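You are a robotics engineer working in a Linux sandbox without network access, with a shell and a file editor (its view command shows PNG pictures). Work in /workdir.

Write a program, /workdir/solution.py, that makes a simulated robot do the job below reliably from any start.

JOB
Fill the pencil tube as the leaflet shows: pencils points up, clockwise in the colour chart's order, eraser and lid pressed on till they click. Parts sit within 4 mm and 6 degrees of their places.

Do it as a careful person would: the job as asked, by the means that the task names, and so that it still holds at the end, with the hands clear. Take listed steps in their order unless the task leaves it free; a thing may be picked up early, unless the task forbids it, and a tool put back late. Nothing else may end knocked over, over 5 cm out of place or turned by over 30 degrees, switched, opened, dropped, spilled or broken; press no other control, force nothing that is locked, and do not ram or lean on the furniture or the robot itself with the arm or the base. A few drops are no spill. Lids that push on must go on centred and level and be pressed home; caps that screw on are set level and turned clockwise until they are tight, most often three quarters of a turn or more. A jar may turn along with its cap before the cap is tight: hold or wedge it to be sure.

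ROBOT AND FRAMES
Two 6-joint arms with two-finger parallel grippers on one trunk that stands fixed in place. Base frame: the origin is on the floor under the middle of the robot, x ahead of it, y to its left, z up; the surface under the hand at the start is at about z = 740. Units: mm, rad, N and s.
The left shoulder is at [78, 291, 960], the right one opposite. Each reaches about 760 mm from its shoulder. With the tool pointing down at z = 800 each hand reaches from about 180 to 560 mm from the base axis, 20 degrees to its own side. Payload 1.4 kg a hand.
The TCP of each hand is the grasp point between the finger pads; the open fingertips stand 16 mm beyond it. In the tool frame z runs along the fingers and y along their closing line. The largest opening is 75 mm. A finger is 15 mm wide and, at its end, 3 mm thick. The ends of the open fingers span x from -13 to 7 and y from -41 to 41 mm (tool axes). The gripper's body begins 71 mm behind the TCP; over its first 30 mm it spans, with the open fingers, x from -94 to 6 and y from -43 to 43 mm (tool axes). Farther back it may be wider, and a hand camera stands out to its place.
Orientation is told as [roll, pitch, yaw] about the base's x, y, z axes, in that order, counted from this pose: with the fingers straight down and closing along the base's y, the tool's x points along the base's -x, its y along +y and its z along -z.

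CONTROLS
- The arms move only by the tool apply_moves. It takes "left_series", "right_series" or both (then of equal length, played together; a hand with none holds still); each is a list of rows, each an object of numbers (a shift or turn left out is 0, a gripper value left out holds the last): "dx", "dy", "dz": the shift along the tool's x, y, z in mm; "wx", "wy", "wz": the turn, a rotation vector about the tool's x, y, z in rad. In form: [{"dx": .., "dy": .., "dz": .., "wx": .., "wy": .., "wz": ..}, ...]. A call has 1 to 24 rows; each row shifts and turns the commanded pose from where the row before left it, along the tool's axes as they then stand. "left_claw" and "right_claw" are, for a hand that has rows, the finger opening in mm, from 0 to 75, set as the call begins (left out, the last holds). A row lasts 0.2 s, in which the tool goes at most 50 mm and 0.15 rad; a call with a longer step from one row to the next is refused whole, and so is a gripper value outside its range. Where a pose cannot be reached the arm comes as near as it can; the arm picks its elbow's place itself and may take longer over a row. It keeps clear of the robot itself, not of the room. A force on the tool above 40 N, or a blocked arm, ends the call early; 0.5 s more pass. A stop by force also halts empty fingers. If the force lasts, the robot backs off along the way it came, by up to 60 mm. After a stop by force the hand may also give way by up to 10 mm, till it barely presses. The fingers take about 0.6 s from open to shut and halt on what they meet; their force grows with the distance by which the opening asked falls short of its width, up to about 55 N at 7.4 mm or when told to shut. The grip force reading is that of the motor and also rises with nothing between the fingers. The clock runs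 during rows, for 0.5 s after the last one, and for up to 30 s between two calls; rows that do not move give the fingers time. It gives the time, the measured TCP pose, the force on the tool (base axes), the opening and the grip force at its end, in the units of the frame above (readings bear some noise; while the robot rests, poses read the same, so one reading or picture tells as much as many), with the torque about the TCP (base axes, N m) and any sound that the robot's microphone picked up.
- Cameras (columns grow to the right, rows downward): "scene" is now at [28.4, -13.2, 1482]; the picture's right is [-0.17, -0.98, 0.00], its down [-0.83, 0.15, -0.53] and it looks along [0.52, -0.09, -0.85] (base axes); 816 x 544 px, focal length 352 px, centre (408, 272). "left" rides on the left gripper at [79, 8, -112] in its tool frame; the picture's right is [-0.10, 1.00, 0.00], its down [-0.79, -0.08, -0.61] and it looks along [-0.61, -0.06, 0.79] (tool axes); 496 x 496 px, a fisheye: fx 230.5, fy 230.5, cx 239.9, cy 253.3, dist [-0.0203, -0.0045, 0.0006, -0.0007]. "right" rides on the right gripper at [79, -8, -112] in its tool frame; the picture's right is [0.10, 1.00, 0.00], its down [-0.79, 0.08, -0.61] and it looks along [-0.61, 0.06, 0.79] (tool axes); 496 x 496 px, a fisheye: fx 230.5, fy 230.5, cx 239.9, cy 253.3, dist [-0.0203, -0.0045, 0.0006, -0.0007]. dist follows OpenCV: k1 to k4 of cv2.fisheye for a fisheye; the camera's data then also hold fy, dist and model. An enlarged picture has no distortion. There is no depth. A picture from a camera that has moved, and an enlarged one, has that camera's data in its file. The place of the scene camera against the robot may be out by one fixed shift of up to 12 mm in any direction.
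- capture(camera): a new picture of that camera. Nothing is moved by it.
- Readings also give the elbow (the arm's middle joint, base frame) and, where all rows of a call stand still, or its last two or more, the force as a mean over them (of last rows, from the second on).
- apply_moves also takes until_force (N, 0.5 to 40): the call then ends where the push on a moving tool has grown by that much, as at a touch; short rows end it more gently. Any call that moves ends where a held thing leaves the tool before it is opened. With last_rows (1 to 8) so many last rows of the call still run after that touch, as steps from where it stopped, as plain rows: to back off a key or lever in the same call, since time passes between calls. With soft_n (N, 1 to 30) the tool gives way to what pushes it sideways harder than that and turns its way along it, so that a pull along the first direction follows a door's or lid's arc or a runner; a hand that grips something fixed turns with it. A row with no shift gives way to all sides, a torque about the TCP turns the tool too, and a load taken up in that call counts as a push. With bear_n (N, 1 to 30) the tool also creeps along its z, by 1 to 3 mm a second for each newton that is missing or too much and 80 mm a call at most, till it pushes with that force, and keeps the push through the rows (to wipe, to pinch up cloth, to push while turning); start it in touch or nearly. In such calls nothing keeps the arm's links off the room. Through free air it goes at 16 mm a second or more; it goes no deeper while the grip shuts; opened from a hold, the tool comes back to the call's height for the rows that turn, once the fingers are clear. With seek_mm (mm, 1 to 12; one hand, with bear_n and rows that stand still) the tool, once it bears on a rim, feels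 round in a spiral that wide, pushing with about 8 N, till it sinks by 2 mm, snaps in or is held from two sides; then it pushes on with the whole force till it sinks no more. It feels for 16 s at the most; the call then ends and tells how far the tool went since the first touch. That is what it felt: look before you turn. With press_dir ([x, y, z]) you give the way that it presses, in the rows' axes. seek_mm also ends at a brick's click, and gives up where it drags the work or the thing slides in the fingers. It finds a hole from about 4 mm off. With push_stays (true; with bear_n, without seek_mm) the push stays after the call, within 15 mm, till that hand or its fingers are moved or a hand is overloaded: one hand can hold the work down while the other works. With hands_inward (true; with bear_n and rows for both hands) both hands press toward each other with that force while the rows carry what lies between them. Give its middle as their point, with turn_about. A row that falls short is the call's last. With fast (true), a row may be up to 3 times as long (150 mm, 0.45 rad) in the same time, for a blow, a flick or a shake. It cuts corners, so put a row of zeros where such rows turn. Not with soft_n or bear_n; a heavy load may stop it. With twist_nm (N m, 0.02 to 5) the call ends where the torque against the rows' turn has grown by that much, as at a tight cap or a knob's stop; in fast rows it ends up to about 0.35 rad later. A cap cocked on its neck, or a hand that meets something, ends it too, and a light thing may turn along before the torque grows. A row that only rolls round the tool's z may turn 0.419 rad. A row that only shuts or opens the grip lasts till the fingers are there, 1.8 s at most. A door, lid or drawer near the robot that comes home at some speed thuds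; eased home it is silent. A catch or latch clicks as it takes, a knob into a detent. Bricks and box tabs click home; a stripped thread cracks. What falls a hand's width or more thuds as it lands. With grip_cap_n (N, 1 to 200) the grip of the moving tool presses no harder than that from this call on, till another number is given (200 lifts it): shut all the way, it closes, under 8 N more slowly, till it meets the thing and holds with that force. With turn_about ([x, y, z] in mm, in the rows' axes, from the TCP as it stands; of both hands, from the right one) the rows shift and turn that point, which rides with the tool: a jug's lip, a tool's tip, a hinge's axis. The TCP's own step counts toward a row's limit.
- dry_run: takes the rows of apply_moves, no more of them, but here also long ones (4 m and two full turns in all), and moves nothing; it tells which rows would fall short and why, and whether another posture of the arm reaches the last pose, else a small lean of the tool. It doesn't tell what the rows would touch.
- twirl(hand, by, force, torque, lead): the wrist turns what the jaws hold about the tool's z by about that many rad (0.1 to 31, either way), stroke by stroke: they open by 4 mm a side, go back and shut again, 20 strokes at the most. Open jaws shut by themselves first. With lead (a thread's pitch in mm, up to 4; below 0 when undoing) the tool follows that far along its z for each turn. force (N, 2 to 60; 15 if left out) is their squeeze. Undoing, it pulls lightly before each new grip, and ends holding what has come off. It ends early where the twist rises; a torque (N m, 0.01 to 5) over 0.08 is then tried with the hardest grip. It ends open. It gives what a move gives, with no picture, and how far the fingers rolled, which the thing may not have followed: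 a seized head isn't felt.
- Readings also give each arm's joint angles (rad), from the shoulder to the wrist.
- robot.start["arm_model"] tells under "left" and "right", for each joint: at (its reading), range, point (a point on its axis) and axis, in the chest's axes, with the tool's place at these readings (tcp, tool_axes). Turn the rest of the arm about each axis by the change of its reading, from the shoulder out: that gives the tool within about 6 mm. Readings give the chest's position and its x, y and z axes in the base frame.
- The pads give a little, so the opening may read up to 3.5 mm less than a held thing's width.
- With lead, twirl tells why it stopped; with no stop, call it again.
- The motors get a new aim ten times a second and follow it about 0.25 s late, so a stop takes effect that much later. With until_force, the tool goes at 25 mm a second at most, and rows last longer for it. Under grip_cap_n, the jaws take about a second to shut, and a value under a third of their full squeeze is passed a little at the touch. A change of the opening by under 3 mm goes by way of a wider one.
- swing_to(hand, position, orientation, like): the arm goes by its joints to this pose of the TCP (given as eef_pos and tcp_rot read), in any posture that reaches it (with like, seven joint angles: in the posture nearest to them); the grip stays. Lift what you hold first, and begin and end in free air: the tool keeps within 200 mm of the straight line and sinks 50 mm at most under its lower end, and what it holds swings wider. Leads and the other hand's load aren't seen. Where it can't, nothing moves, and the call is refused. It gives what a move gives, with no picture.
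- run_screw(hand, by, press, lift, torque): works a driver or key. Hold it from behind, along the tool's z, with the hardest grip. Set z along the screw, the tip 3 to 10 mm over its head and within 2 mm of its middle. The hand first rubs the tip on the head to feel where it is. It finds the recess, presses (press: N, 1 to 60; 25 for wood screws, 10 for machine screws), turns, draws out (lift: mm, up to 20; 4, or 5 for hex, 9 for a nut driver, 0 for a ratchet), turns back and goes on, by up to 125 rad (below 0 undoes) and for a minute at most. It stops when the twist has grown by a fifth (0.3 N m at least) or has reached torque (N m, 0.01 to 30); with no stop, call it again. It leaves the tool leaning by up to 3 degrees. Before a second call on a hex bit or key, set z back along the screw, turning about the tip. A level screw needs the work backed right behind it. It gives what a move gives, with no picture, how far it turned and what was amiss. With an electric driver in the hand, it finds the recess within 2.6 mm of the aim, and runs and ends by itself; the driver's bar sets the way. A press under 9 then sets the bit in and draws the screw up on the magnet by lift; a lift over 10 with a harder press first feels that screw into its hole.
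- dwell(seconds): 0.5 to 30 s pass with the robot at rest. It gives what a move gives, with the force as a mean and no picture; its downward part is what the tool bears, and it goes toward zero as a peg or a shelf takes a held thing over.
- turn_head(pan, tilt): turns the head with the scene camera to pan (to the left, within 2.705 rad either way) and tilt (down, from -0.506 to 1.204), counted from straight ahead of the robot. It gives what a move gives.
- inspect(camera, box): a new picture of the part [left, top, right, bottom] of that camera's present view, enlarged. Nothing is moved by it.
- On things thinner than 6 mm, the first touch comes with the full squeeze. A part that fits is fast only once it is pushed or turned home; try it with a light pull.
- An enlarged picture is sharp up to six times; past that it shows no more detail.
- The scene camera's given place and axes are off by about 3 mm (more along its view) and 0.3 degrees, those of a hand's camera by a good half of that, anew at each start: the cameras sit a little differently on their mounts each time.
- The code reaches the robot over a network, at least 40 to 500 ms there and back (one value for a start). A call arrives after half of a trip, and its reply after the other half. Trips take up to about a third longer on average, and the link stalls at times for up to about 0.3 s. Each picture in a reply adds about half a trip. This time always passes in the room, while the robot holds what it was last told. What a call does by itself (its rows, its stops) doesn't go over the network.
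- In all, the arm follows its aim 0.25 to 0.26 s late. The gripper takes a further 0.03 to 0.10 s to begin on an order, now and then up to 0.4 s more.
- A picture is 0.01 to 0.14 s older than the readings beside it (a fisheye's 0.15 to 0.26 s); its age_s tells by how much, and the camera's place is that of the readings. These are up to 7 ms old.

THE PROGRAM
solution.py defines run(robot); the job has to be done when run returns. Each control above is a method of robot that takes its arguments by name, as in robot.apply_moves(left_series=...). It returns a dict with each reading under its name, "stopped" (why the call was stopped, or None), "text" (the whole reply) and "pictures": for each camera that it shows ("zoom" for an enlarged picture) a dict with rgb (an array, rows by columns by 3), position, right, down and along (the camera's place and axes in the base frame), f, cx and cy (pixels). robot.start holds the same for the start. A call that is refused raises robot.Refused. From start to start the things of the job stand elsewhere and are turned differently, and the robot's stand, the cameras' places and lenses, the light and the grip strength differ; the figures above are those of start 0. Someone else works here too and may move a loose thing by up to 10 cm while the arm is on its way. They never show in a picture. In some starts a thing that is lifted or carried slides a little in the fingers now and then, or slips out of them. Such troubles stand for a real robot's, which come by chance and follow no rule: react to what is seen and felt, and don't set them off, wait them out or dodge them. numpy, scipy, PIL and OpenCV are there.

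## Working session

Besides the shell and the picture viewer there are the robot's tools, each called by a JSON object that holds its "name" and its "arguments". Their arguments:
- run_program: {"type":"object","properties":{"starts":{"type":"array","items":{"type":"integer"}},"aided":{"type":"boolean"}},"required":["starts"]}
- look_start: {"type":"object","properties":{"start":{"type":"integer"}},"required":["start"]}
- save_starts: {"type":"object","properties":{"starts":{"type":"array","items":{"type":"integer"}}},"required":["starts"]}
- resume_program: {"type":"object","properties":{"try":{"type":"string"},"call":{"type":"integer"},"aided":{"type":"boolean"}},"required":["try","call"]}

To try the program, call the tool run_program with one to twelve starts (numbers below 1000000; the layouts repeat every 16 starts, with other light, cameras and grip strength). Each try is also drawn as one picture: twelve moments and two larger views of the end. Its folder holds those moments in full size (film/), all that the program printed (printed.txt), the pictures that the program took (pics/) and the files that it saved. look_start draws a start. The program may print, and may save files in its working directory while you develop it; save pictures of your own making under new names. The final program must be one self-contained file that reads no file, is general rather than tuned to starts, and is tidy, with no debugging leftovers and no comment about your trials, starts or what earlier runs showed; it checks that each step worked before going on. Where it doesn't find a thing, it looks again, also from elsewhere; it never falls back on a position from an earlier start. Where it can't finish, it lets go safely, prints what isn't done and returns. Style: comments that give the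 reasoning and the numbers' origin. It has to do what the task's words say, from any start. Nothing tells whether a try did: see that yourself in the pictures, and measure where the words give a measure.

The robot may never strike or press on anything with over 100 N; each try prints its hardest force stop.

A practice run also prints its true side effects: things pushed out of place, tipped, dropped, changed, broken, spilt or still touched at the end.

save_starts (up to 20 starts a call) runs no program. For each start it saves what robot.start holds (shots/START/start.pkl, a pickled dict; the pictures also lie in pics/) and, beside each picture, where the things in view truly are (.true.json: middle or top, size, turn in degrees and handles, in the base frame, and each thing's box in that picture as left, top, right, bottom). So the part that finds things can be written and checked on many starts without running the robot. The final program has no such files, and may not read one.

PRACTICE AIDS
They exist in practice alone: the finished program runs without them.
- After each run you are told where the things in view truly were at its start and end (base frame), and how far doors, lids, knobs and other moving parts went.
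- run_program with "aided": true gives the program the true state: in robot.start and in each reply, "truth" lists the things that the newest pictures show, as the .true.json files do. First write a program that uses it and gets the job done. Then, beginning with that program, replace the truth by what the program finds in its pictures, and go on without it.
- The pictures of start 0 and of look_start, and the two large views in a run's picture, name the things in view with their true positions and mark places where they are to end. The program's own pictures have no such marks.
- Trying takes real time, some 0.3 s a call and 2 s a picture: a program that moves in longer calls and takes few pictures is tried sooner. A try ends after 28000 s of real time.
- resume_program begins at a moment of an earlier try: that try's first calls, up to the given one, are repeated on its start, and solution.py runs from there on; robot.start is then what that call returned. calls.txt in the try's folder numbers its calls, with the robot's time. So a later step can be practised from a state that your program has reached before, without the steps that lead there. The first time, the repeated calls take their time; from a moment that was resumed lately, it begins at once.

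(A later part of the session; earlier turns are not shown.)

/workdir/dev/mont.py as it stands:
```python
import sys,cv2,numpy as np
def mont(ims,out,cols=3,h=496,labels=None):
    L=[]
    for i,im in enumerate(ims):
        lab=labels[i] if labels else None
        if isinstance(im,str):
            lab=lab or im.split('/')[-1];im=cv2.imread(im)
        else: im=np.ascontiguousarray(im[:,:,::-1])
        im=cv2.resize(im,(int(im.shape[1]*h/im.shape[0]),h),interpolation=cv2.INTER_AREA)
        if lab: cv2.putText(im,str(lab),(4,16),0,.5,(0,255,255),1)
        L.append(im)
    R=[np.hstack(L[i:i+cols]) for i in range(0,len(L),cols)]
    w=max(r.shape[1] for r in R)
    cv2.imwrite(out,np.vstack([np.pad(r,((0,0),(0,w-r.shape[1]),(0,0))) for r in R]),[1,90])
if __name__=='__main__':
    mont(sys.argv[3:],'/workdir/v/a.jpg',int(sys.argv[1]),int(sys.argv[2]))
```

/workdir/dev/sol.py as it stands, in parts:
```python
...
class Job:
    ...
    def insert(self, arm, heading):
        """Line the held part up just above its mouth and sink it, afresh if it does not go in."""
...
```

```bash
cd /workdir; cp dev/sol.py solution.py; cp dev/sol.py dev/sol_036.py; rm -rf dev/parts_036; cp -r dev/parts dev/parts_036; for s in 94 82 90 100; do echo "--- $s"; grep -a "ROLLED\|FALLBACK\|CLAW.*(0,\|HEARD\|STOPPED\|== set_down" runs/035_start$s/log.txt | cut -c1-60 | sed 's/ grip.*//' | tr '\n' ';'; echo; done; diff dev/sol_034.py solution.py
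```

```text
--- 94
60 CLAW left (0, 12) w55.5;104 CLAW right (0, 25) w11.2;110 CLAW right (0, 25) w0.2;ROLLED insert 0.35;140 CLAW right (0, 45) w48.6;141 == set_down;174 CLAW right (0, 45) w49.0;175 == set_down;208 CLAW right (0, 25) w11.0;272 CLAW right (0, 40) w15.6;277 CLAW right (0, 40) w0.0;ROLLED eraser 0.35;306 CLAW right (0, 40) w14.9;307 == set_down;337 CLAW right (0, 40) w16.0;358 HEARD snap apply_moves;378 CLAW left (0, 20) w6.2;392 CLAW right (0, 20) w6.4;400 HEARD thud apply_moves;402 CLAW right (0, 20) w0.0;ROLLED red 0.18;431 CLAW right (0, 20) w6.3;432 == set_down;466 CLAW left (0, 20) w6.3;481 CLAW right (0, 20) w6.7;
--- 82
36 CLAW right (0, 12) w55.2;74 CLAW right (0, 25) w11.4;79 CLAW right (0, 25) w0.0;102 CLAW right (0, 25) w11.6;153 CLAW right (0, 40) w15.5;158 CLAW right (0, 40) w0.0;ROLLED eraser 0.35;206 CLAW right (0, 40) w14.5;207 == set_down;237 CLAW right (0, 40) w16.0;253 HEARD snap apply_moves;273 CLAW left (0, 20) w6.8;287 CLAW right (0, 20) w6.7;294 HEARD thud apply_moves;296 CLAW right (0, 20) w0.1;ROLLED red 0.18;331 CLAW left (0, 20) w6.2;332 == set_down;362 CLAW left (0, 20) w6.3;377 CLAW right (0, 20) w6.4;
--- 90
37 CLAW right (0, 12) w55.7;78 CLAW right (0, 25) w11.2;83 CLAW right (0, 25) w0.0;ROLLED insert 0.35;110 CLAW right (0, 45) w48.6;111 == set_down;139 CLAW right (0, 25) w11.1;188 CLAW right (0, 40) w15.7;191 HEARD thud apply_moves;193 CLAW right (0, 40) w0.2;238 CLAW right (0, 40) w15.8;250 HEARD snap apply_moves;271 CLAW left (0, 20) w5.8;285 CLAW right (0, 20) w6.1;292 HEARD thud apply_moves;294 CLAW right (0, 20) w0.0;ROLLED red 0.18;325 CLAW left (0, 20) w6.1;326 == set_down;361 CLAW left (0, 20) w6.7;375 CLAW right (0, 20) w6.4;
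--- 100
39 CLAW right (0, 12) w55.8;79 CLAW right (0, 25) w10.5;84 CLAW right (0, 25) w0.0;ROLLED insert 0.35;112 CLAW right (0, 45) w48.7;113 == set_down;142 CLAW left (0, 45) w48.5;143 == set_down;172 CLAW right (0, 25) w11.1;222 CLAW right (0, 40) w15.5;227 CLAW right (0, 40) w0.1;ROLLED eraser 0.35;288 CLAW left (0, 40) w15.9;289 == set_down;324 CLAW left (0, 40) w15.6;339 HEARD snap apply_moves;359 CLAW left (0, 20) w6.1;373 CLAW right (0, 20) w6.3;380 HEARD thud apply_moves;382 CLAW right (0, 20) w0.0;ROLLED red 0.18;414 CLAW right (0, 20) w5.9;415 == set_down;449 CLAW left (0, 20) w6.3;464 CLAW right (0, 20) w6.8;
121a122,123
> # The left arm folded away to its own side, where it hides nothing of the table.
> PARKED = np.array([0.9, -0.35, 1.95, 0.8, 0, 0])
197a200,209
> def lifted(q, lift):
>     """Joint angles with the hand higher by an angle, most of whose tilt the wrist takes back.
> 
>     The upper arm leans back as far as when it is parked. More would bring the hand to the
>     trunk, so the rest comes from opening the elbow.
>     """
>     lean = np.clip(q[1] - PARKED[1], 0, lift)
>     return np.clip(q + [0, -lean, lean - lift, 0.6 * lift, 0, 0], LOWER + 0.05, UPPER - 0.05)
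> 
> 
772c784,785
<         Coarse moves also have to keep the load clear, and the fingertips off the table.
---
>         Coarse moves also have to keep the load clear, and the fingertips off the table; they
>         bring their own margin, so the trunk's is left out.
778c791
<         gap = min(gaps.min(), min(low) - TABLE - TRAY_RIM, arm.trunk_gap(q) - TRUNK_MARGIN)
---
>         gap = min(gaps.min(), min(low) - TABLE - TRAY_RIM, arm.trunk_gap(q) - TRUNK_MARGIN * (not coarse))
976c989
<         """Go to joint angles through free air, drawing the hand up and back where that is needed."""
---
>         """Go to joint angles through free air, lifting the hand on the way where that is needed."""
981,984c994
<             # Leaning the upper arm back lifts the hand; the wrist takes back most of the tilt.
<             vias = [np.clip(q + lift * np.array([0, -1, 0, 0.6, 0, 0]), LOWER + 0.05, UPPER - 0.05)
<                     for q, lift in zip((arm.q, goal), lifts) if lift]
<             route = [arm.q, *vias, goal]
---
>             route = [arm.q, *(lifted(q, lift) for q, lift in zip((arm.q, goal), lifts) if lift), goal]
999,1001c1009,1011
<     def park(self, arm, swing=0.9):
<         """Fold an arm away to its own side, where it hides nothing."""
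<         goal = np.array([swing * arm.outward, -0.35, 1.95, 0.8, 0, 0])
---
>     def park(self, arm):
>         """Fold an arm away, out of the head's view of the table and of the other arm's way."""
>         goal = PARKED * [arm.outward, 1, 1, 1, 1, 1]
1414c1424
< def above_table(grip, gap):
---
> def above_table(grip, gap, opening=0):
1416c1426,1427
<     return shifted(grip, Z * max(TABLE + gap - carry(grip, FINGERS[1].skin)[:, 2].min(), 0))
---
>     fingers = np.vstack([hull.skin + Y * side * opening / 2 for side, hull in FINGERS.items()])
>     return shifted(grip, Z * max(TABLE + gap - carry(grip, fingers)[:, 2].min(), 0))
1426c1437
< def grip_at(name, pose, tilt, way, skew=0):
---
> def grip_at(name, pose, tilt, way, skew=0, roll=0):
1430,1431c1441,1443
<     -1 toward its foot, and skew turns them off that line. A lying pencil is taken 50 mm from its
<     foot, between the tray's racks, and 4 mm high, which keeps the fingertips off the tray's floor.
---
>     -1 toward its foot. skew turns them off that line and roll about it; such grips are at the
>     part's middle. Otherwise a lying pencil is taken 50 mm from its foot, between the tray's
>     racks, and 4 mm high, which keeps the fingertips off the tray's floor.
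1433c1445,1448
<     if name in PENCILS and not stands(pose):
---
>     part = figures(name, pose)
>     if skew or roll:
>         point = carry(pose, Z * SHAPES[name].height / 2)
>     elif name in PENCILS and not stands(pose):
1436c1451
<         point = carry(pose, Z * (SHAPES[name].height / 2 if skew else figures(name, pose).grip))
---
>         point = carry(pose, Z * part.grip)
1438c1453
<     return above_table(gripping(point, heading, tilt), -2)
---
>     return above_table(frame(point, pose[:3, 2] * roll) @ gripping(ZERO, heading, tilt), -2, part.opening)
1570,1571c1585,1586
<         if name in PENCILS and height < 100:
<             return tilt > 0 and self.fitting_tilt(self.other(arm), name)[0] > HOPELESS
---
>         if name in PENCILS and height < 100:  # held at its middle, it leaves the other hand no room
>             return height < 75 and tilt > 0 and self.fitting_tilt(self.other(arm), name)[0] > HOPELESS
1584c1599
<     def plans(self, name):
---
>     def plans(self, name, rolls=(0,)):
1601,1602c1616,1618
<             for tilt, way, skew in itertools.product(tilts, (1, -1), skews):
<                 grip, fitting = partial(self.grip_on, name, tilt, way, skew), -1
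---
>             for tilt, way, skew, roll in itertools.product(tilts, (1, -1), skews, rolls):
>                 grip, fitting = partial(self.grip_on, name, tilt, way, skew, roll), -1
>                 taking = self.ease_at(arm, name, grip()) - (abs(skew) + abs(roll)) / 2
1605c1621
<                 elif way > 0 > tilt and not skew:
---
>                 elif way > 0 > tilt and not (skew or roll):
1608c1624
<                 yield Plan(arm, grip, tilt, self.ease_at(arm, name, grip()) - abs(skew) / 2, fitting)
---
>                 yield Plan(arm, grip, tilt, taking, fitting)
1712c1728
<             rig.glide(arm, above_table(backed(grip(), distance), 5), PAD, within, turn, stride)
---
>             rig.glide(arm, above_table(backed(grip(), distance), 5, opening), PAD, within, turn, stride)
1714,1715c1730,1731
<         rig.glide(arm, above_table(grip(), 5), PAD, 2.2, turn)
<         if above_table(grip(), 3)[2, 3] > grip()[2, 3]:
---
>         rig.glide(arm, above_table(grip(), 5, opening), PAD, 2.2, turn)
>         if above_table(grip(), 3, opening)[2, 3] > grip()[2, 3]:
1767a1784,1786
>         if all(plan.taking <= HOPELESS for plan in plans):
>             # Rolled about a lying part, a hand reaches 80 mm farther before the table stops a finger.
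>             plans = list(self.plans(name, (0.18, -0.18, 0.35, -0.35)))
```

{"name": "run_program", "arguments": {"starts": [96,97,98,103,108,109,110,111,116,117,120,153], "aided": false}}

```text
start 96: the program ran to its end; ended at 1127 s after 986 calls; force stops 0; side effects: none; picture: runs/036_start96/film.png
truly, at the start (base frame, mm): round stone holder middle [500.0, -155.0, 755.0], turned -93.0 degrees; short card tube middle [336.0, -186.0, 784.0], turned -6.0 degrees; ten-hole insert middle [665.0, -321.0, 796.0], turned 175.0 degrees; red drawing pencil middle [519.0, 103.0, 761.0], turned -89.0 degrees; orange drawing pencil middle [521.0, 7.0, 761.0], turned -89.0 degrees; yellow drawing pencil middle [519.0, 175.0, 761.0], turned -89.0 degrees; green drawing pencil middle [520.0, 55.0, 761.0], turned -89.0 degrees; teal drawing pencil middle [521.0, -41.0, 761.0], turned -89.0 degrees; blue drawing pencil middle [519.0, 127.0, 761.0], turned -89.0 degrees; purple drawing pencil middle [520.0, 31.0, 761.0], turned -89.0 degrees; pink drawing pencil middle [519.0, 151.0, 761.0], turned -89.0 degrees; brown drawing pencil middle [521.0, -17.0, 761.0], turned -89.0 degrees; black drawing pencil middle [520.0, 79.0, 761.0], turned -89.0 degrees; round cap eraser middle [642.0, -141.0, 752.0], turned 79.0 degrees; tall clear lid middle [569.0, -530.0, 801.0], turned -104.0 degrees; tube tray middle [515.0, -340.0, 747.0], turned -90.0 degrees
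truly, at the end (base frame, mm): round stone holder middle [500.0, -155.0, 755.0], turned -93.0 degrees; short card tube middle [501.0, -156.0, 794.0], turned -10.0 degrees; ten-hole insert middle [501.0, -156.0, 810.0], turned -129.0 degrees; red drawing pencil middle [484.0, -160.0, 844.0], turned -100.0 degrees; orange drawing pencil middle [484.0, -149.0, 844.0], turned -129.0 degrees; yellow drawing pencil middle [491.0, -141.0, 844.0], turned -109.0 degrees; green drawing pencil middle [502.0, -138.0, 844.0], turned -102.0 degrees; teal drawing pencil middle [512.0, -141.0, 844.0], turned -88.0 degrees; blue drawing pencil middle [519.0, -151.0, 844.0], turned -109.0 degrees; purple drawing pencil middle [517.0, -162.0, 844.0], turned -104.0 degrees; pink drawing pencil middle [511.0, -171.0, 844.0], turned -128.0 degrees; brown drawing pencil middle [500.0, -173.0, 844.0], turned -132.0 degrees; black drawing pencil middle [490.0, -169.0, 844.0], turned -106.0 degrees; round cap eraser middle [501.0, -156.0, 870.0], turned 97.0 degrees; tall clear lid middle [501.0, -156.0, 879.0], turned -32.0 degrees; teal t-shirt middle [524.0, -720.0, 775.0]
The pencil tube is filled and closed.

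start 97: the program ran to its end; ended at 1353 s after 973 calls; force stops 0; side effects: none; picture: runs/036_start97/film.png
truly, at the start (base frame, mm): round stone holder middle [533.0, -146.0, 755.0], turned -92.0 degrees; short card tube middle [654.0, -231.0, 784.0], turned -140.0 degrees; ten-hole insert middle [370.0, -213.0, 796.0], turned 157.0 degrees; red drawing pencil middle [520.0, 101.0, 761.0], turned -90.0 degrees; orange drawing pencil middle [520.0, 5.0, 761.0], turned -90.0 degrees; yellow drawing pencil middle [520.0, 173.0, 761.0], turned -90.0 degrees; green drawing pencil middle [520.0, 53.0, 761.0], turned -90.0 degrees; teal drawing pencil middle [520.0, -43.0, 761.0], turned -90.0 degrees; blue drawing pencil middle [520.0, 125.0, 761.0], turned -90.0 degrees; purple drawing pencil middle [520.0, 29.0, 761.0], turned -90.0 degrees; pink drawing pencil middle [520.0, 149.0, 761.0], turned -90.0 degrees; brown drawing pencil middle [520.0, -19.0, 761.0], turned -90.0 degrees; black drawing pencil middle [520.0, 77.0, 761.0], turned -90.0 degrees; round cap eraser middle [615.0, -499.0, 752.0], turned -48.0 degrees; tall clear lid middle [660.0, -364.0, 801.0], turned -88.0 degrees; tube tray middle [515.0, -340.0, 747.0], turned -90.0 degrees
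truly, at the end (base frame, mm): round stone holder middle [533.0, -146.0, 755.0], turned -92.0 degrees; short card tube middle [533.0, -146.0, 794.0], turned -90.0 degrees; ten-hole insert middle [533.0, -146.0, 810.0], turned -159.0 degrees; red drawing pencil middle [517.0, -153.0, 844.0], turned -77.0 degrees; orange drawing pencil middle [516.0, -142.0, 844.0], turned -95.0 degrees; yellow drawing pencil middle [523.0, -133.0, 844.0], turned -140.0 degrees; green drawing pencil middle [533.0, -129.0, 844.0], turned -98.0 degrees; teal drawing pencil middle [543.0, -132.0, 844.0], turned -129.0 degrees; blue drawing pencil middle [550.0, -140.0, 844.0], turned -100.0 degrees; purple drawing pencil middle [550.0, -151.0, 844.0], turned -105.0 degrees; pink drawing pencil middle [544.0, -161.0, 844.0], turned -105.0 degrees; brown drawing pencil middle [534.0, -164.0, 844.0], turned -88.0 degrees; black drawing pencil middle [523.0, -161.0, 844.0], turned -104.0 degrees; round cap eraser middle [533.0, -146.0, 870.0], turned 34.0 degrees; tall clear lid middle [533.0, -146.0, 879.0], turned -27.0 degrees; teal t-shirt middle [524.0, -720.0, 775.0]
The pencil tube is filled and closed.

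start 98: the program ran to its end; ended at 1187 s after 1010 calls; force stops 0; side effects: none; picture: runs/036_start98/film.png
truly, at the start (base frame, mm): round stone holder middle [459.0, -99.0, 755.0], turned 98.0 degrees; short card tube middle [550.0, -284.0, 790.0], turned 104.0 degrees; ten-hole insert middle [378.0, -262.0, 796.0], turned 13.0 degrees; red drawing pencil middle [520.0, 151.0, 761.0], turned -90.0 degrees; orange drawing pencil middle [520.0, 55.0, 761.0], turned -90.0 degrees; yellow drawing pencil middle [520.0, 223.0, 761.0], turned -90.0 degrees; green drawing pencil middle [520.0, 103.0, 761.0], turned -90.0 degrees; teal drawing pencil middle [520.0, 7.0, 761.0], turned -90.0 degrees; blue drawing pencil middle [520.0, 175.0, 761.0], turned -90.0 degrees; purple drawing pencil middle [520.0, 79.0, 761.0], turned -90.0 degrees; pink drawing pencil middle [520.0, 199.0, 761.0], turned -90.0 degrees; brown drawing pencil middle [520.0, 31.0, 761.0], turned -90.0 degrees; black drawing pencil middle [520.0, 127.0, 761.0], turned -90.0 degrees; round cap eraser middle [649.0, -183.0, 752.0], turned 30.0 degrees; tall clear lid middle [422.0, -488.0, 801.0], turned -89.0 degrees; tube tray middle [515.0, -290.0, 747.0], turned -90.0 degrees
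truly, at the end (base frame, mm): round stone holder middle [459.0, -99.0, 755.0], turned 98.0 degrees; short card tube middle [460.0, -99.0, 794.0], turned 136.0 degrees; ten-hole insert middle [460.0, -99.0, 810.0], turned 72.0 degrees; red drawing pencil middle [441.0, -99.0, 844.0], turned -142.0 degrees; orange drawing pencil middle [445.0, -89.0, 844.0], turned -59.0 degrees; yellow drawing pencil middle [454.0, -82.0, 844.0], turned -93.0 degrees; green drawing pencil middle [466.0, -82.0, 844.0], turned -92.0 degrees; teal drawing pencil middle [475.0, -89.0, 844.0], turned -123.0 degrees; blue drawing pencil middle [478.0, -99.0, 844.0], turned -95.0 degrees; purple drawing pencil middle [474.0, -110.0, 844.0], turned -97.0 degrees; pink drawing pencil middle [465.0, -116.0, 844.0], turned -97.0 degrees; brown drawing pencil middle [454.0, -117.0, 844.0], turned -129.0 degrees; black drawing pencil middle [444.0, -111.0, 844.0], turned -104.0 degrees; round cap eraser middle [460.0, -99.0, 870.0], turned 79.0 degrees; tall clear lid middle [460.0, -99.0, 879.0], turned -9.0 degrees; teal t-shirt middle [524.0, -670.0, 775.0]
The pencil tube is filled and closed.

start 103: the program ran to its end; ended at 1247 s after 973 calls; force stops 0; side effects: none; picture: runs/036_start103/film.png
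truly, at the start (base frame, mm): round stone holder middle [557.0, -253.0, 755.0], turned -84.0 degrees; short card tube middle [642.0, -437.0, 784.0], turned 66.0 degrees; ten-hole insert middle [621.0, -634.0, 796.0], turned -110.0 degrees; red drawing pencil middle [519.0, -3.0, 761.0], turned -90.0 degrees; orange drawing pencil middle [519.0, -99.0, 761.0], turned -90.0 degrees; yellow drawing pencil middle [520.0, 69.0, 761.0], turned -90.0 degrees; green drawing pencil middle [519.0, -51.0, 761.0], turned -90.0 degrees; teal drawing pencil middle [519.0, -147.0, 761.0], turned -90.0 degrees; blue drawing pencil middle [520.0, 21.0, 761.0], turned -90.0 degrees; purple drawing pencil middle [519.0, -75.0, 761.0], turned -90.0 degrees; pink drawing pencil middle [520.0, 45.0, 761.0], turned -90.0 degrees; brown drawing pencil middle [519.0, -123.0, 761.0], turned -90.0 degrees; black drawing pencil middle [519.0, -27.0, 761.0], turned -90.0 degrees; round cap eraser middle [553.0, -516.0, 758.0], turned -28.0 degrees; tall clear lid middle [366.0, -352.0, 801.0], turned -145.0 degrees; tube tray middle [515.0, -440.0, 747.0], turned -90.0 degrees
truly, at the end (base frame, mm): round stone holder middle [557.0, -253.0, 755.0], turned -84.0 degrees; short card tube middle [557.0, -253.0, 794.0], turned 133.0 degrees; ten-hole insert middle [557.0, -254.0, 810.0], turned -40.0 degrees; red drawing pencil middle [539.0, -252.0, 844.0], turned -113.0 degrees; orange drawing pencil middle [544.0, -242.0, 844.0], turned -126.0 degrees; yellow drawing pencil middle [553.0, -236.0, 844.0], turned -114.0 degrees; green drawing pencil middle [563.0, -237.0, 844.0], turned -86.0 degrees; teal drawing pencil middle [572.0, -244.0, 844.0], turned -120.0 degrees; blue drawing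 pencil middle [575.0, -255.0, 844.0], turned -126.0 degrees; purple drawing pencil middle [570.0, -265.0, 844.0], turned -119.0 degrees; pink drawing pencil middle [561.0, -271.0, 844.0], turned -115.0 degrees; brown drawing pencil middle [550.0, -270.0, 844.0], turned -121.0 degrees; black drawing pencil middle [542.0, -263.0, 844.0], turned -154.0 degrees; round cap eraser middle [557.0, -254.0, 870.0], turned 40.0 degrees; tall clear lid middle [557.0, -253.0, 879.0], turned -90.0 degrees; tube tray middle [515.0, -440.0, 747.0], turned -90.0 degrees
The pencil tube is filled and closed.

start 108: the program ran to its end; ended at 1254 s after 940 calls; force stops 0; side effects: none; picture: runs/036_start108/film.png
truly, at the start (base frame, mm): round stone holder middle [500.0, -150.0, 755.0], turned -80.0 degrees; short card tube middle [323.0, -425.0, 784.0], turned -16.0 degrees; ten-hole insert middle [308.0, -122.0, 796.0], turned 134.0 degrees; red drawing pencil middle [520.0, 101.0, 761.0], turned -90.0 degrees; orange drawing pencil middle [520.0, 5.0, 761.0], turned -90.0 degrees; yellow drawing pencil middle [520.0, 173.0, 761.0], turned -90.0 degrees; green drawing pencil middle [520.0, 53.0, 761.0], turned -90.0 degrees; teal drawing pencil middle [520.0, -43.0, 761.0], turned -90.0 degrees; blue drawing pencil middle [520.0, 125.0, 761.0], turned -90.0 degrees; purple drawing pencil middle [520.0, 29.0, 761.0], turned -90.0 degrees; pink drawing pencil middle [520.0, 149.0, 761.0], turned -90.0 degrees; brown drawing pencil middle [520.0, -19.0, 761.0], turned -90.0 degrees; black drawing pencil middle [520.0, 77.0, 761.0], turned -90.0 degrees; round cap eraser middle [535.0, -499.0, 752.0], turned 116.0 degrees; tall clear lid middle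 [478.0, -325.0, 807.0], turned -6.0 degrees; pencil tray middle [520.0, 65.0, 750.0], turned -90.0 degrees
truly, at the end (base frame, mm): round stone holder middle [500.0, -150.0, 755.0], turned -80.0 degrees; short card tube middle [501.0, -150.0, 794.0], turned 81.0 degrees; ten-hole insert middle [500.0, -150.0, 810.0], turned 129.0 degrees; red drawing pencil middle [483.0, -145.0, 844.0], turned -130.0 degrees; orange drawing pencil middle [489.0, -136.0, 844.0], turned -114.0 degrees; yellow drawing pencil middle [499.0, -132.0, 844.0], turned -105.0 degrees; green drawing pencil middle [510.0, -135.0, 844.0], turned -113.0 degrees; teal drawing pencil middle [517.0, -143.0, 844.0], turned -121.0 degrees; blue drawing pencil middle [517.0, -155.0, 844.0], turned -106.0 degrees; purple drawing pencil middle [511.0, -164.0, 844.0], turned -95.0 degrees; pink drawing pencil middle [501.0, -168.0, 844.0], turned -107.0 degrees; brown drawing pencil middle [490.0, -164.0, 844.0], turned -108.0 degrees; black drawing pencil middle [484.0, -156.0, 844.0], turned -139.0 degrees; round cap eraser middle [500.0, -150.0, 870.0], turned -170.0 degrees; tall clear lid middle [501.0, -150.0, 879.0], turned 41.0 degrees; teal t-shirt middle [524.0, -720.0, 775.0]
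The pencil tube is filled and closed.

start 109: the program ran to its end; ended at 1181 s after 973 calls; force stops 0; side effects: none; picture: runs/036_start109/film.png
truly, at the start (base frame, mm): round stone holder middle [627.0, -152.0, 755.0], turned 5.0 degrees; short card tube middle [519.0, -206.0, 784.0], turned -5.0 degrees; ten-hole insert middle [345.0, -509.0, 796.0], turned -69.0 degrees; red drawing pencil middle [520.0, 101.0, 761.0], turned -90.0 degrees; orange drawing pencil middle [520.0, 5.0, 761.0], turned -90.0 degrees; yellow drawing pencil middle [520.0, 173.0, 761.0], turned -90.0 degrees; green drawing pencil middle [520.0, 53.0, 761.0], turned -90.0 degrees; teal drawing pencil middle [520.0, -43.0, 761.0], turned -90.0 degrees; blue drawing pencil middle [520.0, 125.0, 761.0], turned -90.0 degrees; purple drawing pencil middle [520.0, 29.0, 761.0], turned -90.0 degrees; pink drawing pencil middle [520.0, 149.0, 761.0], turned -90.0 degrees; brown drawing pencil middle [520.0, -19.0, 761.0], turned -90.0 degrees; black drawing pencil middle [520.0, 77.0, 761.0], turned -90.0 degrees; round cap eraser middle [510.0, -147.0, 752.0], turned -128.0 degrees; tall clear lid middle [532.0, -371.0, 807.0], turned -32.0 degrees; pencil tray middle [520.0, 65.0, 750.0], turned -90.0 degrees
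truly, at the end (base frame, mm): round stone holder middle [627.0, -152.0, 755.0], turned 5.0 degrees; short card tube middle [628.0, -152.0, 794.0], turned 13.0 degrees; ten-hole insert middle [628.0, -152.0, 810.0], turned 17.0 degrees; red drawing pencil middle [611.0, -158.0, 844.0], turned -130.0 degrees; orange drawing pencil middle [611.0, -147.0, 844.0], turned -102.0 degrees; yellow drawing pencil middle [618.0, -138.0, 844.0], turned -139.0 degrees; green drawing pencil middle [628.0, -135.0, 844.0], turned -110.0 degrees; teal drawing pencil middle [638.0, -138.0, 844.0], turned 165.0 degrees; blue drawing pencil middle [645.0, -147.0, 844.0], turned -112.0 degrees; purple drawing pencil middle [644.0, -158.0, 844.0], turned -107.0 degrees; pink drawing pencil middle [638.0, -167.0, 844.0], turned -107.0 degrees; brown drawing pencil middle [628.0, -170.0, 844.0], turned -116.0 degrees; black drawing pencil middle [617.0, -166.0, 844.0], turned -132.0 degrees; round cap eraser middle [628.0, -152.0, 870.0], turned -106.0 degrees; tall clear lid middle [628.0, -152.0, 879.0], turned 27.0 degrees; teal t-shirt middle [524.0, -720.0, 775.0]
The pencil tube is filled and closed.

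start 110: the program ran to its end; ended at 1248 s after 977 calls; force stops 0; side effects: none; picture: runs/036_start110/film.png
truly, at the start (base frame, mm): round stone holder middle [557.0, -150.0, 755.0], turned -83.0 degrees; short card tube middle [320.0, -299.0, 784.0], turned 123.0 degrees; ten-hole insert middle [600.0, -533.0, 796.0], turned 19.0 degrees; red drawing pencil middle [520.0, 101.0, 761.0], turned -90.0 degrees; orange drawing pencil middle [520.0, 5.0, 761.0], turned -90.0 degrees; yellow drawing pencil middle [520.0, 173.0, 761.0], turned -90.0 degrees; green drawing pencil middle [520.0, 53.0, 761.0], turned -90.0 degrees; teal drawing pencil middle [520.0, -43.0, 761.0], turned -90.0 degrees; blue drawing pencil middle [520.0, 125.0, 761.0], turned -90.0 degrees; purple drawing pencil middle [520.0, 29.0, 761.0], turned -90.0 degrees; pink drawing pencil middle [520.0, 149.0, 761.0], turned -90.0 degrees; brown drawing pencil middle [520.0, -19.0, 761.0], turned -90.0 degrees; black drawing pencil middle [520.0, 77.0, 761.0], turned -90.0 degrees; round cap eraser middle [400.0, -125.0, 752.0], turned -104.0 degrees; tall clear lid middle [456.0, -390.0, 807.0], turned -99.0 degrees; pencil tray middle [520.0, 65.0, 750.0], turned -90.0 degrees
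truly, at the end (base frame, mm): round stone holder middle [557.0, -150.0, 755.0], turned -83.0 degrees; short card tube middle [558.0, -150.0, 794.0], turned -123.0 degrees; ten-hole insert middle [558.0, -150.0, 810.0], turned 107.0 degrees; red drawing pencil middle [541.0, -150.0, 844.0], turned -77.0 degrees; orange drawing pencil middle [544.0, -139.0, 844.0], turned -98.0 degrees; yellow drawing pencil middle [553.0, -133.0, 844.0], turned -122.0 degrees; green drawing pencil middle [564.0, -133.0, 844.0], turned -103.0 degrees; teal drawing pencil middle [573.0, -140.0, 844.0], turned -108.0 degrees; blue drawing pencil middle [576.0, -151.0, 844.0], turned -115.0 degrees; purple drawing pencil middle [572.0, -161.0, 844.0], turned -166.0 degrees; pink drawing pencil middle [563.0, -167.0, 844.0], turned -108.0 degrees; brown drawing pencil middle [553.0, -167.0, 844.0], turned -74.0 degrees; black drawing pencil middle [544.0, -161.0, 844.0], turned -105.0 degrees; round cap eraser middle [558.0, -150.0, 870.0], turned -68.0 degrees; tall clear lid middle [558.0, -150.0, 879.0], turned -50.0 degrees; teal t-shirt middle [524.0, -720.0, 775.0]
The pencil tube is filled and closed.

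start 111: the program ran to its end; ended at 1219 s after 992 calls; force stops 0; side effects: none; picture: runs/036_start111/film.png
truly, at the start (base frame, mm): round stone holder middle [505.0, -148.0, 755.0], turned -90.0 degrees; short card tube middle [315.0, -288.0, 784.0], turned -63.0 degrees; ten-hole insert middle [507.0, -340.0, 802.0], turned -171.0 degrees; red drawing pencil middle [544.0, 100.0, 761.0], turned -95.0 degrees; orange drawing pencil middle [536.0, 4.0, 761.0], turned -95.0 degrees; yellow drawing pencil middle [551.0, 172.0, 761.0], turned -95.0 degrees; green drawing pencil middle [540.0, 52.0, 761.0], turned -95.0 degrees; teal drawing pencil middle [531.0, -43.0, 761.0], turned -95.0 degrees; blue drawing pencil middle [546.0, 124.0, 761.0], turned -95.0 degrees; purple drawing pencil middle [538.0, 28.0, 761.0], turned -95.0 degrees; pink drawing pencil middle [548.0, 148.0, 761.0], turned -95.0 degrees; brown drawing pencil middle [533.0, -20.0, 761.0], turned -95.0 degrees; black drawing pencil middle [542.0, 76.0, 761.0], turned -95.0 degrees; round cap eraser middle [411.0, -411.0, 752.0], turned -47.0 degrees; tall clear lid middle [645.0, -267.0, 801.0], turned 102.0 degrees; tube tray middle [515.0, -340.0, 747.0], turned -90.0 degrees
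truly, at the end (base frame, mm): round stone holder middle [505.0, -148.0, 755.0], turned -90.0 degrees; short card tube middle [505.0, -148.0, 794.0], turned -71.0 degrees; ten-hole insert middle [505.0, -148.0, 810.0], turned -125.0 degrees; red drawing pencil middle [487.0, -143.0, 844.0], turned -149.0 degrees; orange drawing pencil middle [494.0, -134.0, 844.0], turned -106.0 degrees; yellow drawing pencil middle [504.0, -131.0, 844.0], turned -105.0 degrees; green drawing pencil middle [515.0, -134.0, 844.0], turned -113.0 degrees; teal drawing pencil middle [522.0, -142.0, 844.0], turned -113.0 degrees; blue drawing pencil middle [522.0, -154.0, 844.0], turned -101.0 degrees; purple drawing pencil middle [516.0, -163.0, 844.0], turned -104.0 degrees; pink drawing pencil middle [505.0, -166.0, 844.0], turned -97.0 degrees; brown drawing pencil middle [494.0, -163.0, 844.0], turned -105.0 degrees; black drawing pencil middle [488.0, -155.0, 844.0], turned -105.0 degrees; round cap eraser middle [505.0, -148.0, 870.0], turned 18.0 degrees; tall clear lid middle [505.0, -148.0, 879.0], turned 151.0 degrees; teal t-shirt middle [524.0, -720.0, 775.0]
The pencil tube is filled and closed.

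start 116: the program ran to its end; ended at 1602 s after 961 calls; force stops 0; side effects: none; picture: runs/036_start116/film.png
truly, at the start (base frame, mm): round stone holder middle [515.0, -50.0, 755.0], turned -90.0 degrees; short card tube middle [551.0, -214.0, 790.0], turned 44.0 degrees; ten-hole insert middle [484.0, -303.0, 802.0], turned -153.0 degrees; red drawing pencil middle [526.0, 197.0, 761.0], turned -94.0 degrees; orange drawing pencil middle [519.0, 101.0, 761.0], turned -94.0 degrees; yellow drawing pencil middle [531.0, 268.0, 761.0], turned -94.0 degrees; green drawing pencil middle [523.0, 149.0, 761.0], turned -94.0 degrees; teal drawing pencil middle [516.0, 53.0, 761.0], turned -94.0 degrees; blue drawing pencil middle [528.0, 220.0, 761.0], turned -94.0 degrees; purple drawing pencil middle [521.0, 125.0, 761.0], turned -94.0 degrees; pink drawing pencil middle [529.0, 244.0, 761.0], turned -94.0 degrees; brown drawing pencil middle [518.0, 77.0, 761.0], turned -94.0 degrees; black drawing pencil middle [524.0, 173.0, 761.0], turned -94.0 degrees; round cap eraser middle [419.0, -77.0, 752.0], turned 163.0 degrees; tall clear lid middle [652.0, -217.0, 801.0], turned -168.0 degrees; pencil tray middle [524.0, 161.0, 750.0], turned -94.0 degrees
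truly, at the end (base frame, mm): round stone holder middle [515.0, -50.0, 755.0], turned -90.0 degrees; short card tube middle [516.0, -50.0, 794.0], turned 79.0 degrees; ten-hole insert middle [516.0, -50.0, 810.0], turned -96.0 degrees; red drawing pencil middle [499.0, -54.0, 844.0], turned -119.0 degrees; orange drawing pencil middle [500.0, -43.0, 844.0], turned -103.0 degrees; yellow drawing pencil middle [508.0, -35.0, 844.0], turned -62.0 degrees; green drawing pencil middle [518.0, -33.0, 844.0], turned -88.0 degrees; teal drawing pencil middle [529.0, -36.0, 844.0], turned -99.0 degrees; blue drawing pencil middle [534.0, -47.0, 844.0], turned -99.0 degrees; purple drawing pencil middle [532.0, -57.0, 844.0], turned -96.0 degrees; pink drawing pencil middle [525.0, -66.0, 844.0], turned -95.0 degrees; brown drawing pencil middle [514.0, -68.0, 844.0], turned -88.0 degrees; black drawing pencil middle [504.0, -63.0, 844.0], turned -120.0 degrees; round cap eraser middle [516.0, -50.0, 870.0], turned -177.0 degrees; tall clear lid middle [516.0, -50.0, 879.0], turned -122.0 degrees; teal t-shirt middle [524.0, -620.0, 775.0]
The pencil tube is filled and closed.

start 117: the program ran to its end; ended at 1468 s after 1060 calls; force stops 0; side effects: none; picture: runs/036_start117/film.png
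truly, at the start (base frame, mm): round stone holder middle [375.0, -151.0, 755.0], turned 81.0 degrees; short card tube middle [606.0, -151.0, 784.0], turned -153.0 degrees; ten-hole insert middle [350.0, -323.0, 796.0], turned -129.0 degrees; red drawing pencil middle [520.0, 101.0, 761.0], turned -90.0 degrees; orange drawing pencil middle [520.0, 5.0, 761.0], turned -90.0 degrees; yellow drawing pencil middle [520.0, 173.0, 761.0], turned -90.0 degrees; green drawing pencil middle [520.0, 53.0, 761.0], turned -90.0 degrees; teal drawing pencil middle [520.0, -43.0, 761.0], turned -90.0 degrees; blue drawing pencil middle [520.0, 125.0, 761.0], turned -90.0 degrees; purple drawing pencil middle [520.0, 29.0, 761.0], turned -90.0 degrees; pink drawing pencil middle [520.0, 149.0, 761.0], turned -90.0 degrees; brown drawing pencil middle [520.0, -19.0, 761.0], turned -90.0 degrees; black drawing pencil middle [520.0, 77.0, 761.0], turned -90.0 degrees; round cap eraser middle [570.0, -552.0, 752.0], turned 126.0 degrees; tall clear lid middle [652.0, -503.0, 801.0], turned -59.0 degrees; pencil tray middle [520.0, 65.0, 750.0], turned -90.0 degrees
truly, at the end (base frame, mm): round stone holder middle [375.0, -151.0, 755.0], turned 81.0 degrees; short card tube middle [376.0, -150.0, 794.0], turned -118.0 degrees; ten-hole insert middle [376.0, -150.0, 810.0], turned -55.0 degrees; red drawing pencil middle [359.0, -155.0, 844.0], turned -85.0 degrees; orange drawing pencil middle [359.0, -144.0, 844.0], turned -86.0 degrees; yellow drawing pencil middle [366.0, -136.0, 844.0], turned -96.0 degrees; green drawing pencil middle [376.0, -132.0, 844.0], turned -101.0 degrees; teal drawing pencil middle [387.0, -136.0, 844.0], turned -101.0 degrees; blue drawing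 pencil middle [393.0, -145.0, 844.0], turned -103.0 degrees; purple drawing pencil middle [393.0, -156.0, 844.0], turned -105.0 degrees; pink drawing pencil middle [386.0, -165.0, 844.0], turned -105.0 degrees; brown drawing pencil middle [376.0, -168.0, 844.0], turned -131.0 degrees; black drawing pencil middle [365.0, -164.0, 844.0], turned -131.0 degrees; round cap eraser middle [376.0, -150.0, 870.0], turned -78.0 degrees; tall clear lid middle [376.0, -150.0, 879.0], turned 1.0 degrees; teal t-shirt middle [524.0, -720.0, 775.0]
eraser: the right camera does not show the eraser where it was
eraser: the eraser does not lie as it seemed to
The pencil tube is filled and closed.

start 120: the program ran to its end; ended at 1250 s after 1073 calls; force stops 0; side effects: none; picture: runs/036_start120/film.png
truly, at the start (base frame, mm): round stone holder middle [525.0, -153.0, 755.0], turned -93.0 degrees; short card tube middle [569.0, -305.0, 790.0], turned -108.0 degrees; ten-hole insert middle [358.0, -390.0, 796.0], turned -7.0 degrees; red drawing pencil middle [532.0, 104.0, 761.0], turned -85.0 degrees; orange drawing pencil middle [541.0, 8.0, 761.0], turned -85.0 degrees; yellow drawing pencil middle [525.0, 175.0, 761.0], turned -85.0 degrees; green drawing pencil middle [536.0, 56.0, 761.0], turned -85.0 degrees; teal drawing pencil middle [545.0, -40.0, 761.0], turned -85.0 degrees; blue drawing pencil middle [530.0, 127.0, 761.0], turned -85.0 degrees; purple drawing pencil middle [538.0, 32.0, 761.0], turned -85.0 degrees; pink drawing pencil middle [527.0, 151.0, 761.0], turned -85.0 degrees; brown drawing pencil middle [543.0, -16.0, 761.0], turned -85.0 degrees; black drawing pencil middle [534.0, 80.0, 761.0], turned -85.0 degrees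; round cap eraser middle [625.0, -531.0, 752.0], turned 32.0 degrees; tall clear lid middle [401.0, -142.0, 801.0], turned -31.0 degrees; tube tray middle [515.0, -340.0, 747.0], turned -90.0 degrees
truly, at the end (base frame, mm): round stone holder middle [525.0, -153.0, 755.0], turned -93.0 degrees; short card tube middle [525.0, -153.0, 794.0], turned -39.0 degrees; ten-hole insert middle [525.0, -153.0, 810.0], turned 62.0 degrees; red drawing pencil middle [507.0, -150.0, 844.0], turned -87.0 degrees; orange drawing pencil middle [513.0, -140.0, 844.0], turned -98.0 degrees; yellow drawing pencil middle [522.0, -135.0, 844.0], turned -106.0 degrees; green drawing pencil middle [534.0, -138.0, 844.0], turned -99.0 degrees; teal drawing pencil middle [541.0, -145.0, 844.0], turned -101.0 degrees; blue drawing pencil middle [542.0, -156.0, 844.0], turned -105.0 degrees; purple drawing pencil middle [537.0, -166.0, 844.0], turned -102.0 degrees; pink drawing pencil middle [528.0, -171.0, 844.0], turned -106.0 degrees; brown drawing pencil middle [516.0, -169.0, 844.0], turned -103.0 degrees; black drawing pencil middle [508.0, -161.0, 844.0], turned -116.0 degrees; round cap eraser middle [525.0, -153.0, 870.0], turned 118.0 degrees; tall clear lid middle [525.0, -153.0, 879.0], turned -2.0 degrees; teal t-shirt middle [524.0, -720.0, 775.0]
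black: the black has missed its hole
lid: the right hand was held up
The pencil tube is filled and closed.

start 153: the program ran to its end; ended at 1949 s after 1245 calls; force stops 0; side effects: none; picture: runs/036_start153/film.png
truly, at the start (base frame, mm): round stone holder middle [631.0, 131.0, 755.0], turned 139.0 degrees; short card tube middle [392.0, 103.0, 784.0], turned 44.0 degrees; red drawing pencil middle [437.0, 297.0, 761.0], turned -45.0 degrees; orange drawing pencil middle [505.0, 229.0, 761.0], turned -45.0 degrees; yellow drawing pencil middle [387.0, 348.0, 761.0], turned -45.0 degrees; green drawing pencil middle [471.0, 263.0, 761.0], turned -45.0 degrees; teal drawing pencil middle [539.0, 195.0, 761.0], turned -45.0 degrees; blue drawing pencil middle [420.0, 314.0, 761.0], turned -45.0 degrees; purple drawing pencil middle [488.0, 246.0, 761.0], turned -45.0 degrees; pink drawing pencil middle [403.0, 331.0, 761.0], turned -45.0 degrees; brown drawing pencil middle [522.0, 212.0, 761.0], turned -45.0 degrees; black drawing pencil middle [454.0, 280.0, 761.0], turned -45.0 degrees; tall clear lid middle [566.0, -28.0, 801.0], turned -57.0 degrees; pencil tray middle [463.0, 272.0, 750.0], turned -45.0 degrees
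truly, at the end (base frame, mm): round stone holder middle [631.0, 131.0, 755.0], turned 139.0 degrees; short card tube middle [631.0, 130.0, 794.0], turned 41.0 degrees; ten-hole insert middle [631.0, 131.0, 810.0], turned 165.0 degrees; red drawing pencil middle [620.0, 144.0, 844.0], turned -74.0 degrees; orange drawing pencil middle [631.0, 148.0, 844.0], turned -80.0 degrees; yellow drawing pencil middle [641.0, 145.0, 844.0], turned -82.0 degrees; green drawing pencil middle [648.0, 137.0, 844.0], turned -74.0 degrees; teal drawing pencil middle [649.0, 126.0, 844.0], turned -75.0 degrees; blue drawing pencil middle [642.0, 117.0, 844.0], turned -76.0 degrees; purple drawing pencil middle [632.0, 113.0, 844.0], turned -98.0 degrees; pink drawing pencil middle [622.0, 115.0, 844.0], turned -83.0 degrees; brown drawing pencil middle [614.0, 124.0, 844.0], turned -112.0 degrees; black drawing pencil middle [613.0, 136.0, 844.0], turned -70.0 degrees; round cap eraser middle [631.0, 131.0, 870.0], turned -173.0 degrees; tall clear lid middle [631.0, 131.0, 879.0], turned -65.0 degrees
The pencil tube is filled and closed.
```

```bash
cd /workdir; cmp solution.py dev/sol_036.py && echo same; python3 - <<'E'
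import sys,glob,os,cv2
sys.path.insert(0,'dev')
from mont import mont
S=[96,97,98,103,108,109,110,111,116,117,120,153]
key=lambda f:int(os.path.basename(f).split('_')[0])
mont([sorted(glob.glob(f'runs/036_start{s}/pics/*.png'),key=key)[-1] for s in S],'v/a.jpg',4,330,labels=[str(s) for s in S])
F=sorted(glob.glob('runs/036_start117/pics/*.png'),key=key);print([os.path.basename(f)[:-4] for f in F if 130<key(f)<290])
F=sorted(glob.glob('runs/036_start120/pics/*.png'),key=key);print([os.path.basename(f)[:-4] for f in F[-50:]])
E
grep -n -i "open(\|imwrite\|pickle\|truth\|start [0-9]\|trial\b\|debug" solution.py
```

```text
same
['136_zoom', '140_zoom', '141_zoom', '143_zoom', '147_zoom', '148_zoom', '157_zoom', '158_zoom', '159_zoom', '160_zoom', '161_zoom', '162_zoom', '163_zoom', '164_zoom', '165_zoom', '166_scene', '167_zoom', '170_zoom', '173_zoom', '174_zoom', '183_zoom', '184_zoom', '186_zoom', '189_zoom', '190_zoom', '192_zoom', '201_zoom', '202_scene', '219_zoom', '222_zoom', '225_zoom', '228_zoom', '229_zoom', '231_zoom', '240_zoom', '241_zoom', '244_zoom', '245_zoom', '260_zoom', '264_zoom', '265_zoom', '268_zoom', '271_zoom', '273_zoom', '275_zoom', '279_zoom', '282_zoom', '284_zoom', '287_zoom', '289_zoom']
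['954_zoom', '956_zoom', '959_zoom', '964_zoom', '966_zoom', '970_zoom', '972_zoom', '974_zoom', '977_zoom', '979_zoom', '988_zoom', '989_zoom', '992_zoom', '998_zoom', '999_zoom', '1000_zoom', '1003_zoom', '1004_zoom', '1012_zoom', '1017_zoom', '1026_zoom', '1027_zoom', '1029_zoom', '1030_zoom', '1033_zoom', '1039_zoom', '1041_zoom', '1042_zoom', '1051_zoom', '1056_zoom', '1060_zoom', '1063_zoom', '1064_zoom', '1065_zoom', '1068_zoom', '1071_zoom', '1073_zoom', '1078_zoom', '1079_zoom', '1091_zoom', '1092_zoom', '1094_zoom', '1095_zoom', '1099_zoom', '1105_zoom', '1107_zoom', '1108_zoom', '1120_zoom', '1130_zoom', '1133_zoom']
1201:        scores, poses = zip(*sorted(trials, key=lambda trial: -trial[0] - UPRIGHT * stands(trial[1]))[:5])
```

View /workdir/v/a.jpg

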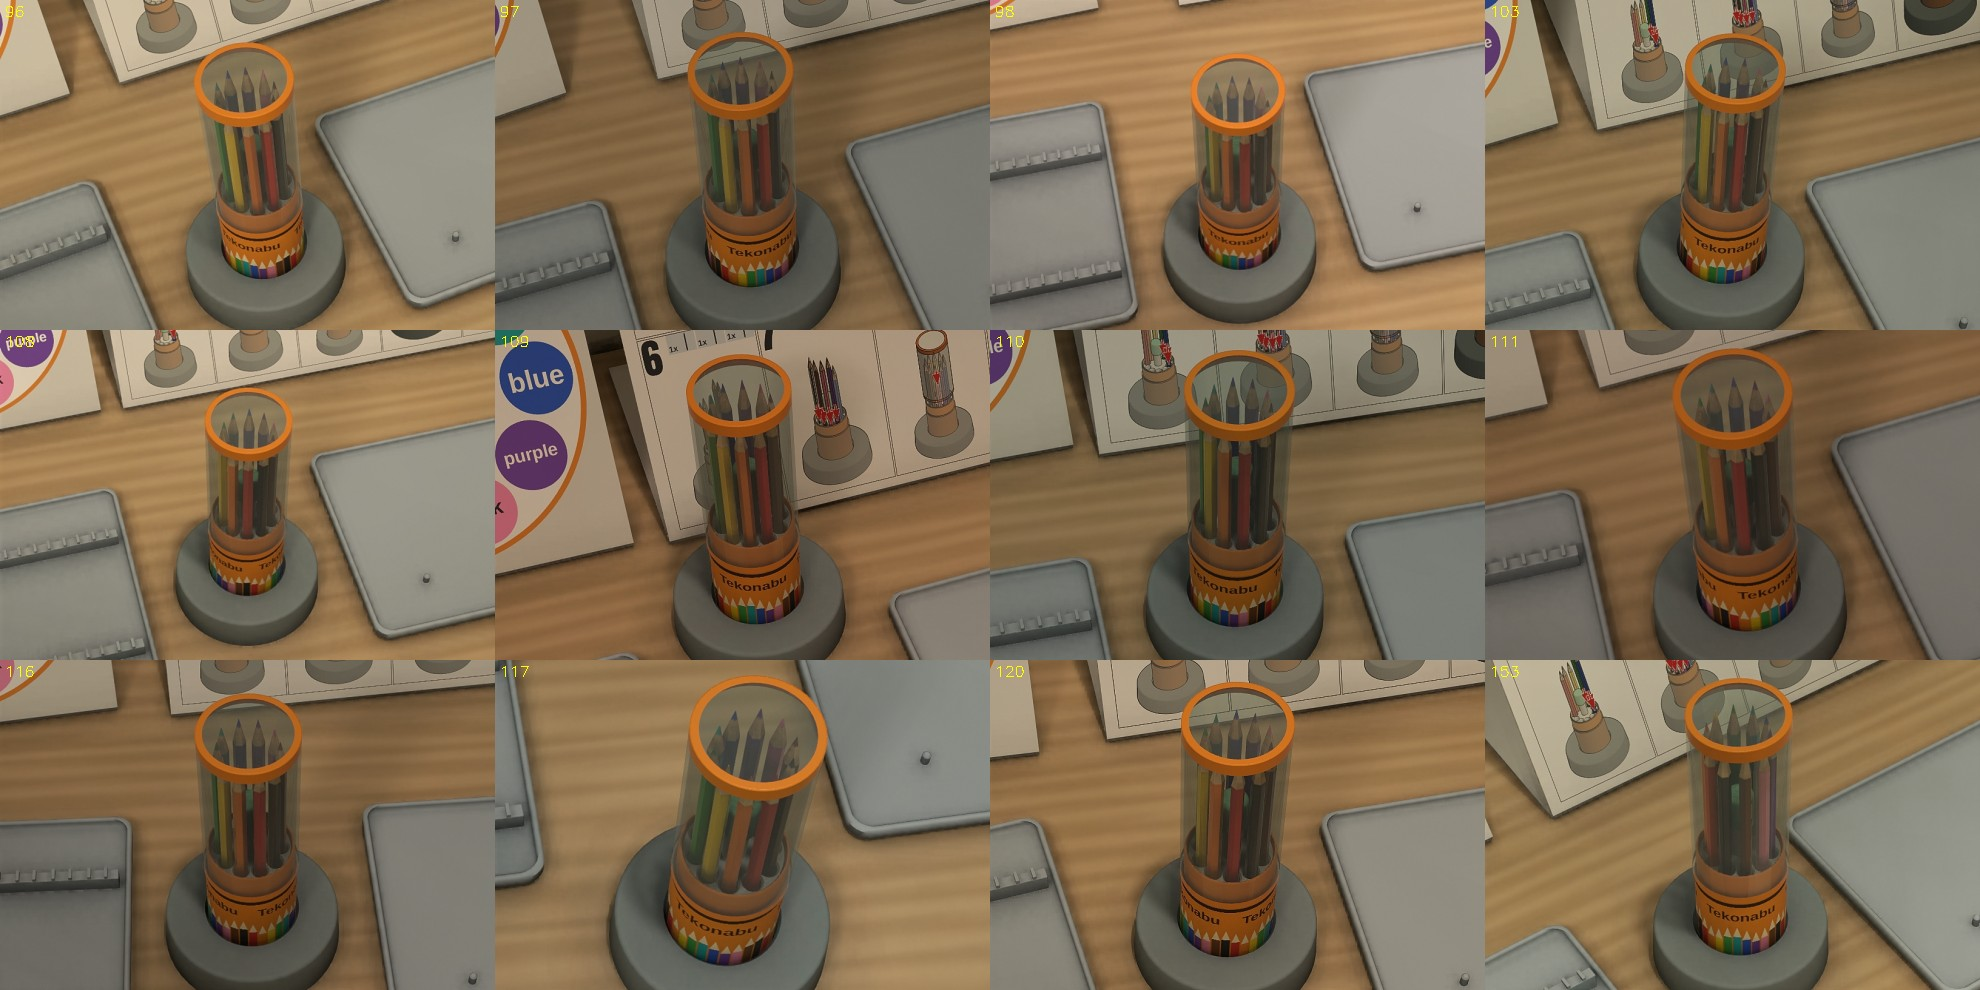

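```bash
cd /workdir/runs; A=036_start117/pics; B=036_start120/pics; python3 /workdir/dev/mont.py 5 300 $A/141_zoom.png $A/143_zoom.png $A/147_zoom.png $A/148_zoom.png $A/158_zoom.png $A/167_zoom.png $A/170_zoom.png $A/174_zoom.png $A/190_zoom.png $B/992_zoom.png $B/1000_zoom.png $B/1004_zoom.png $B/1012_zoom.png $B/1017_zoom.png $B/1026_zoom.png $B/1056_zoom.png $B/1064_zoom.png $B/1079_zoom.png $B/1091_zoom.png $B/1108_zoom.png
```

```text
(no output)
```

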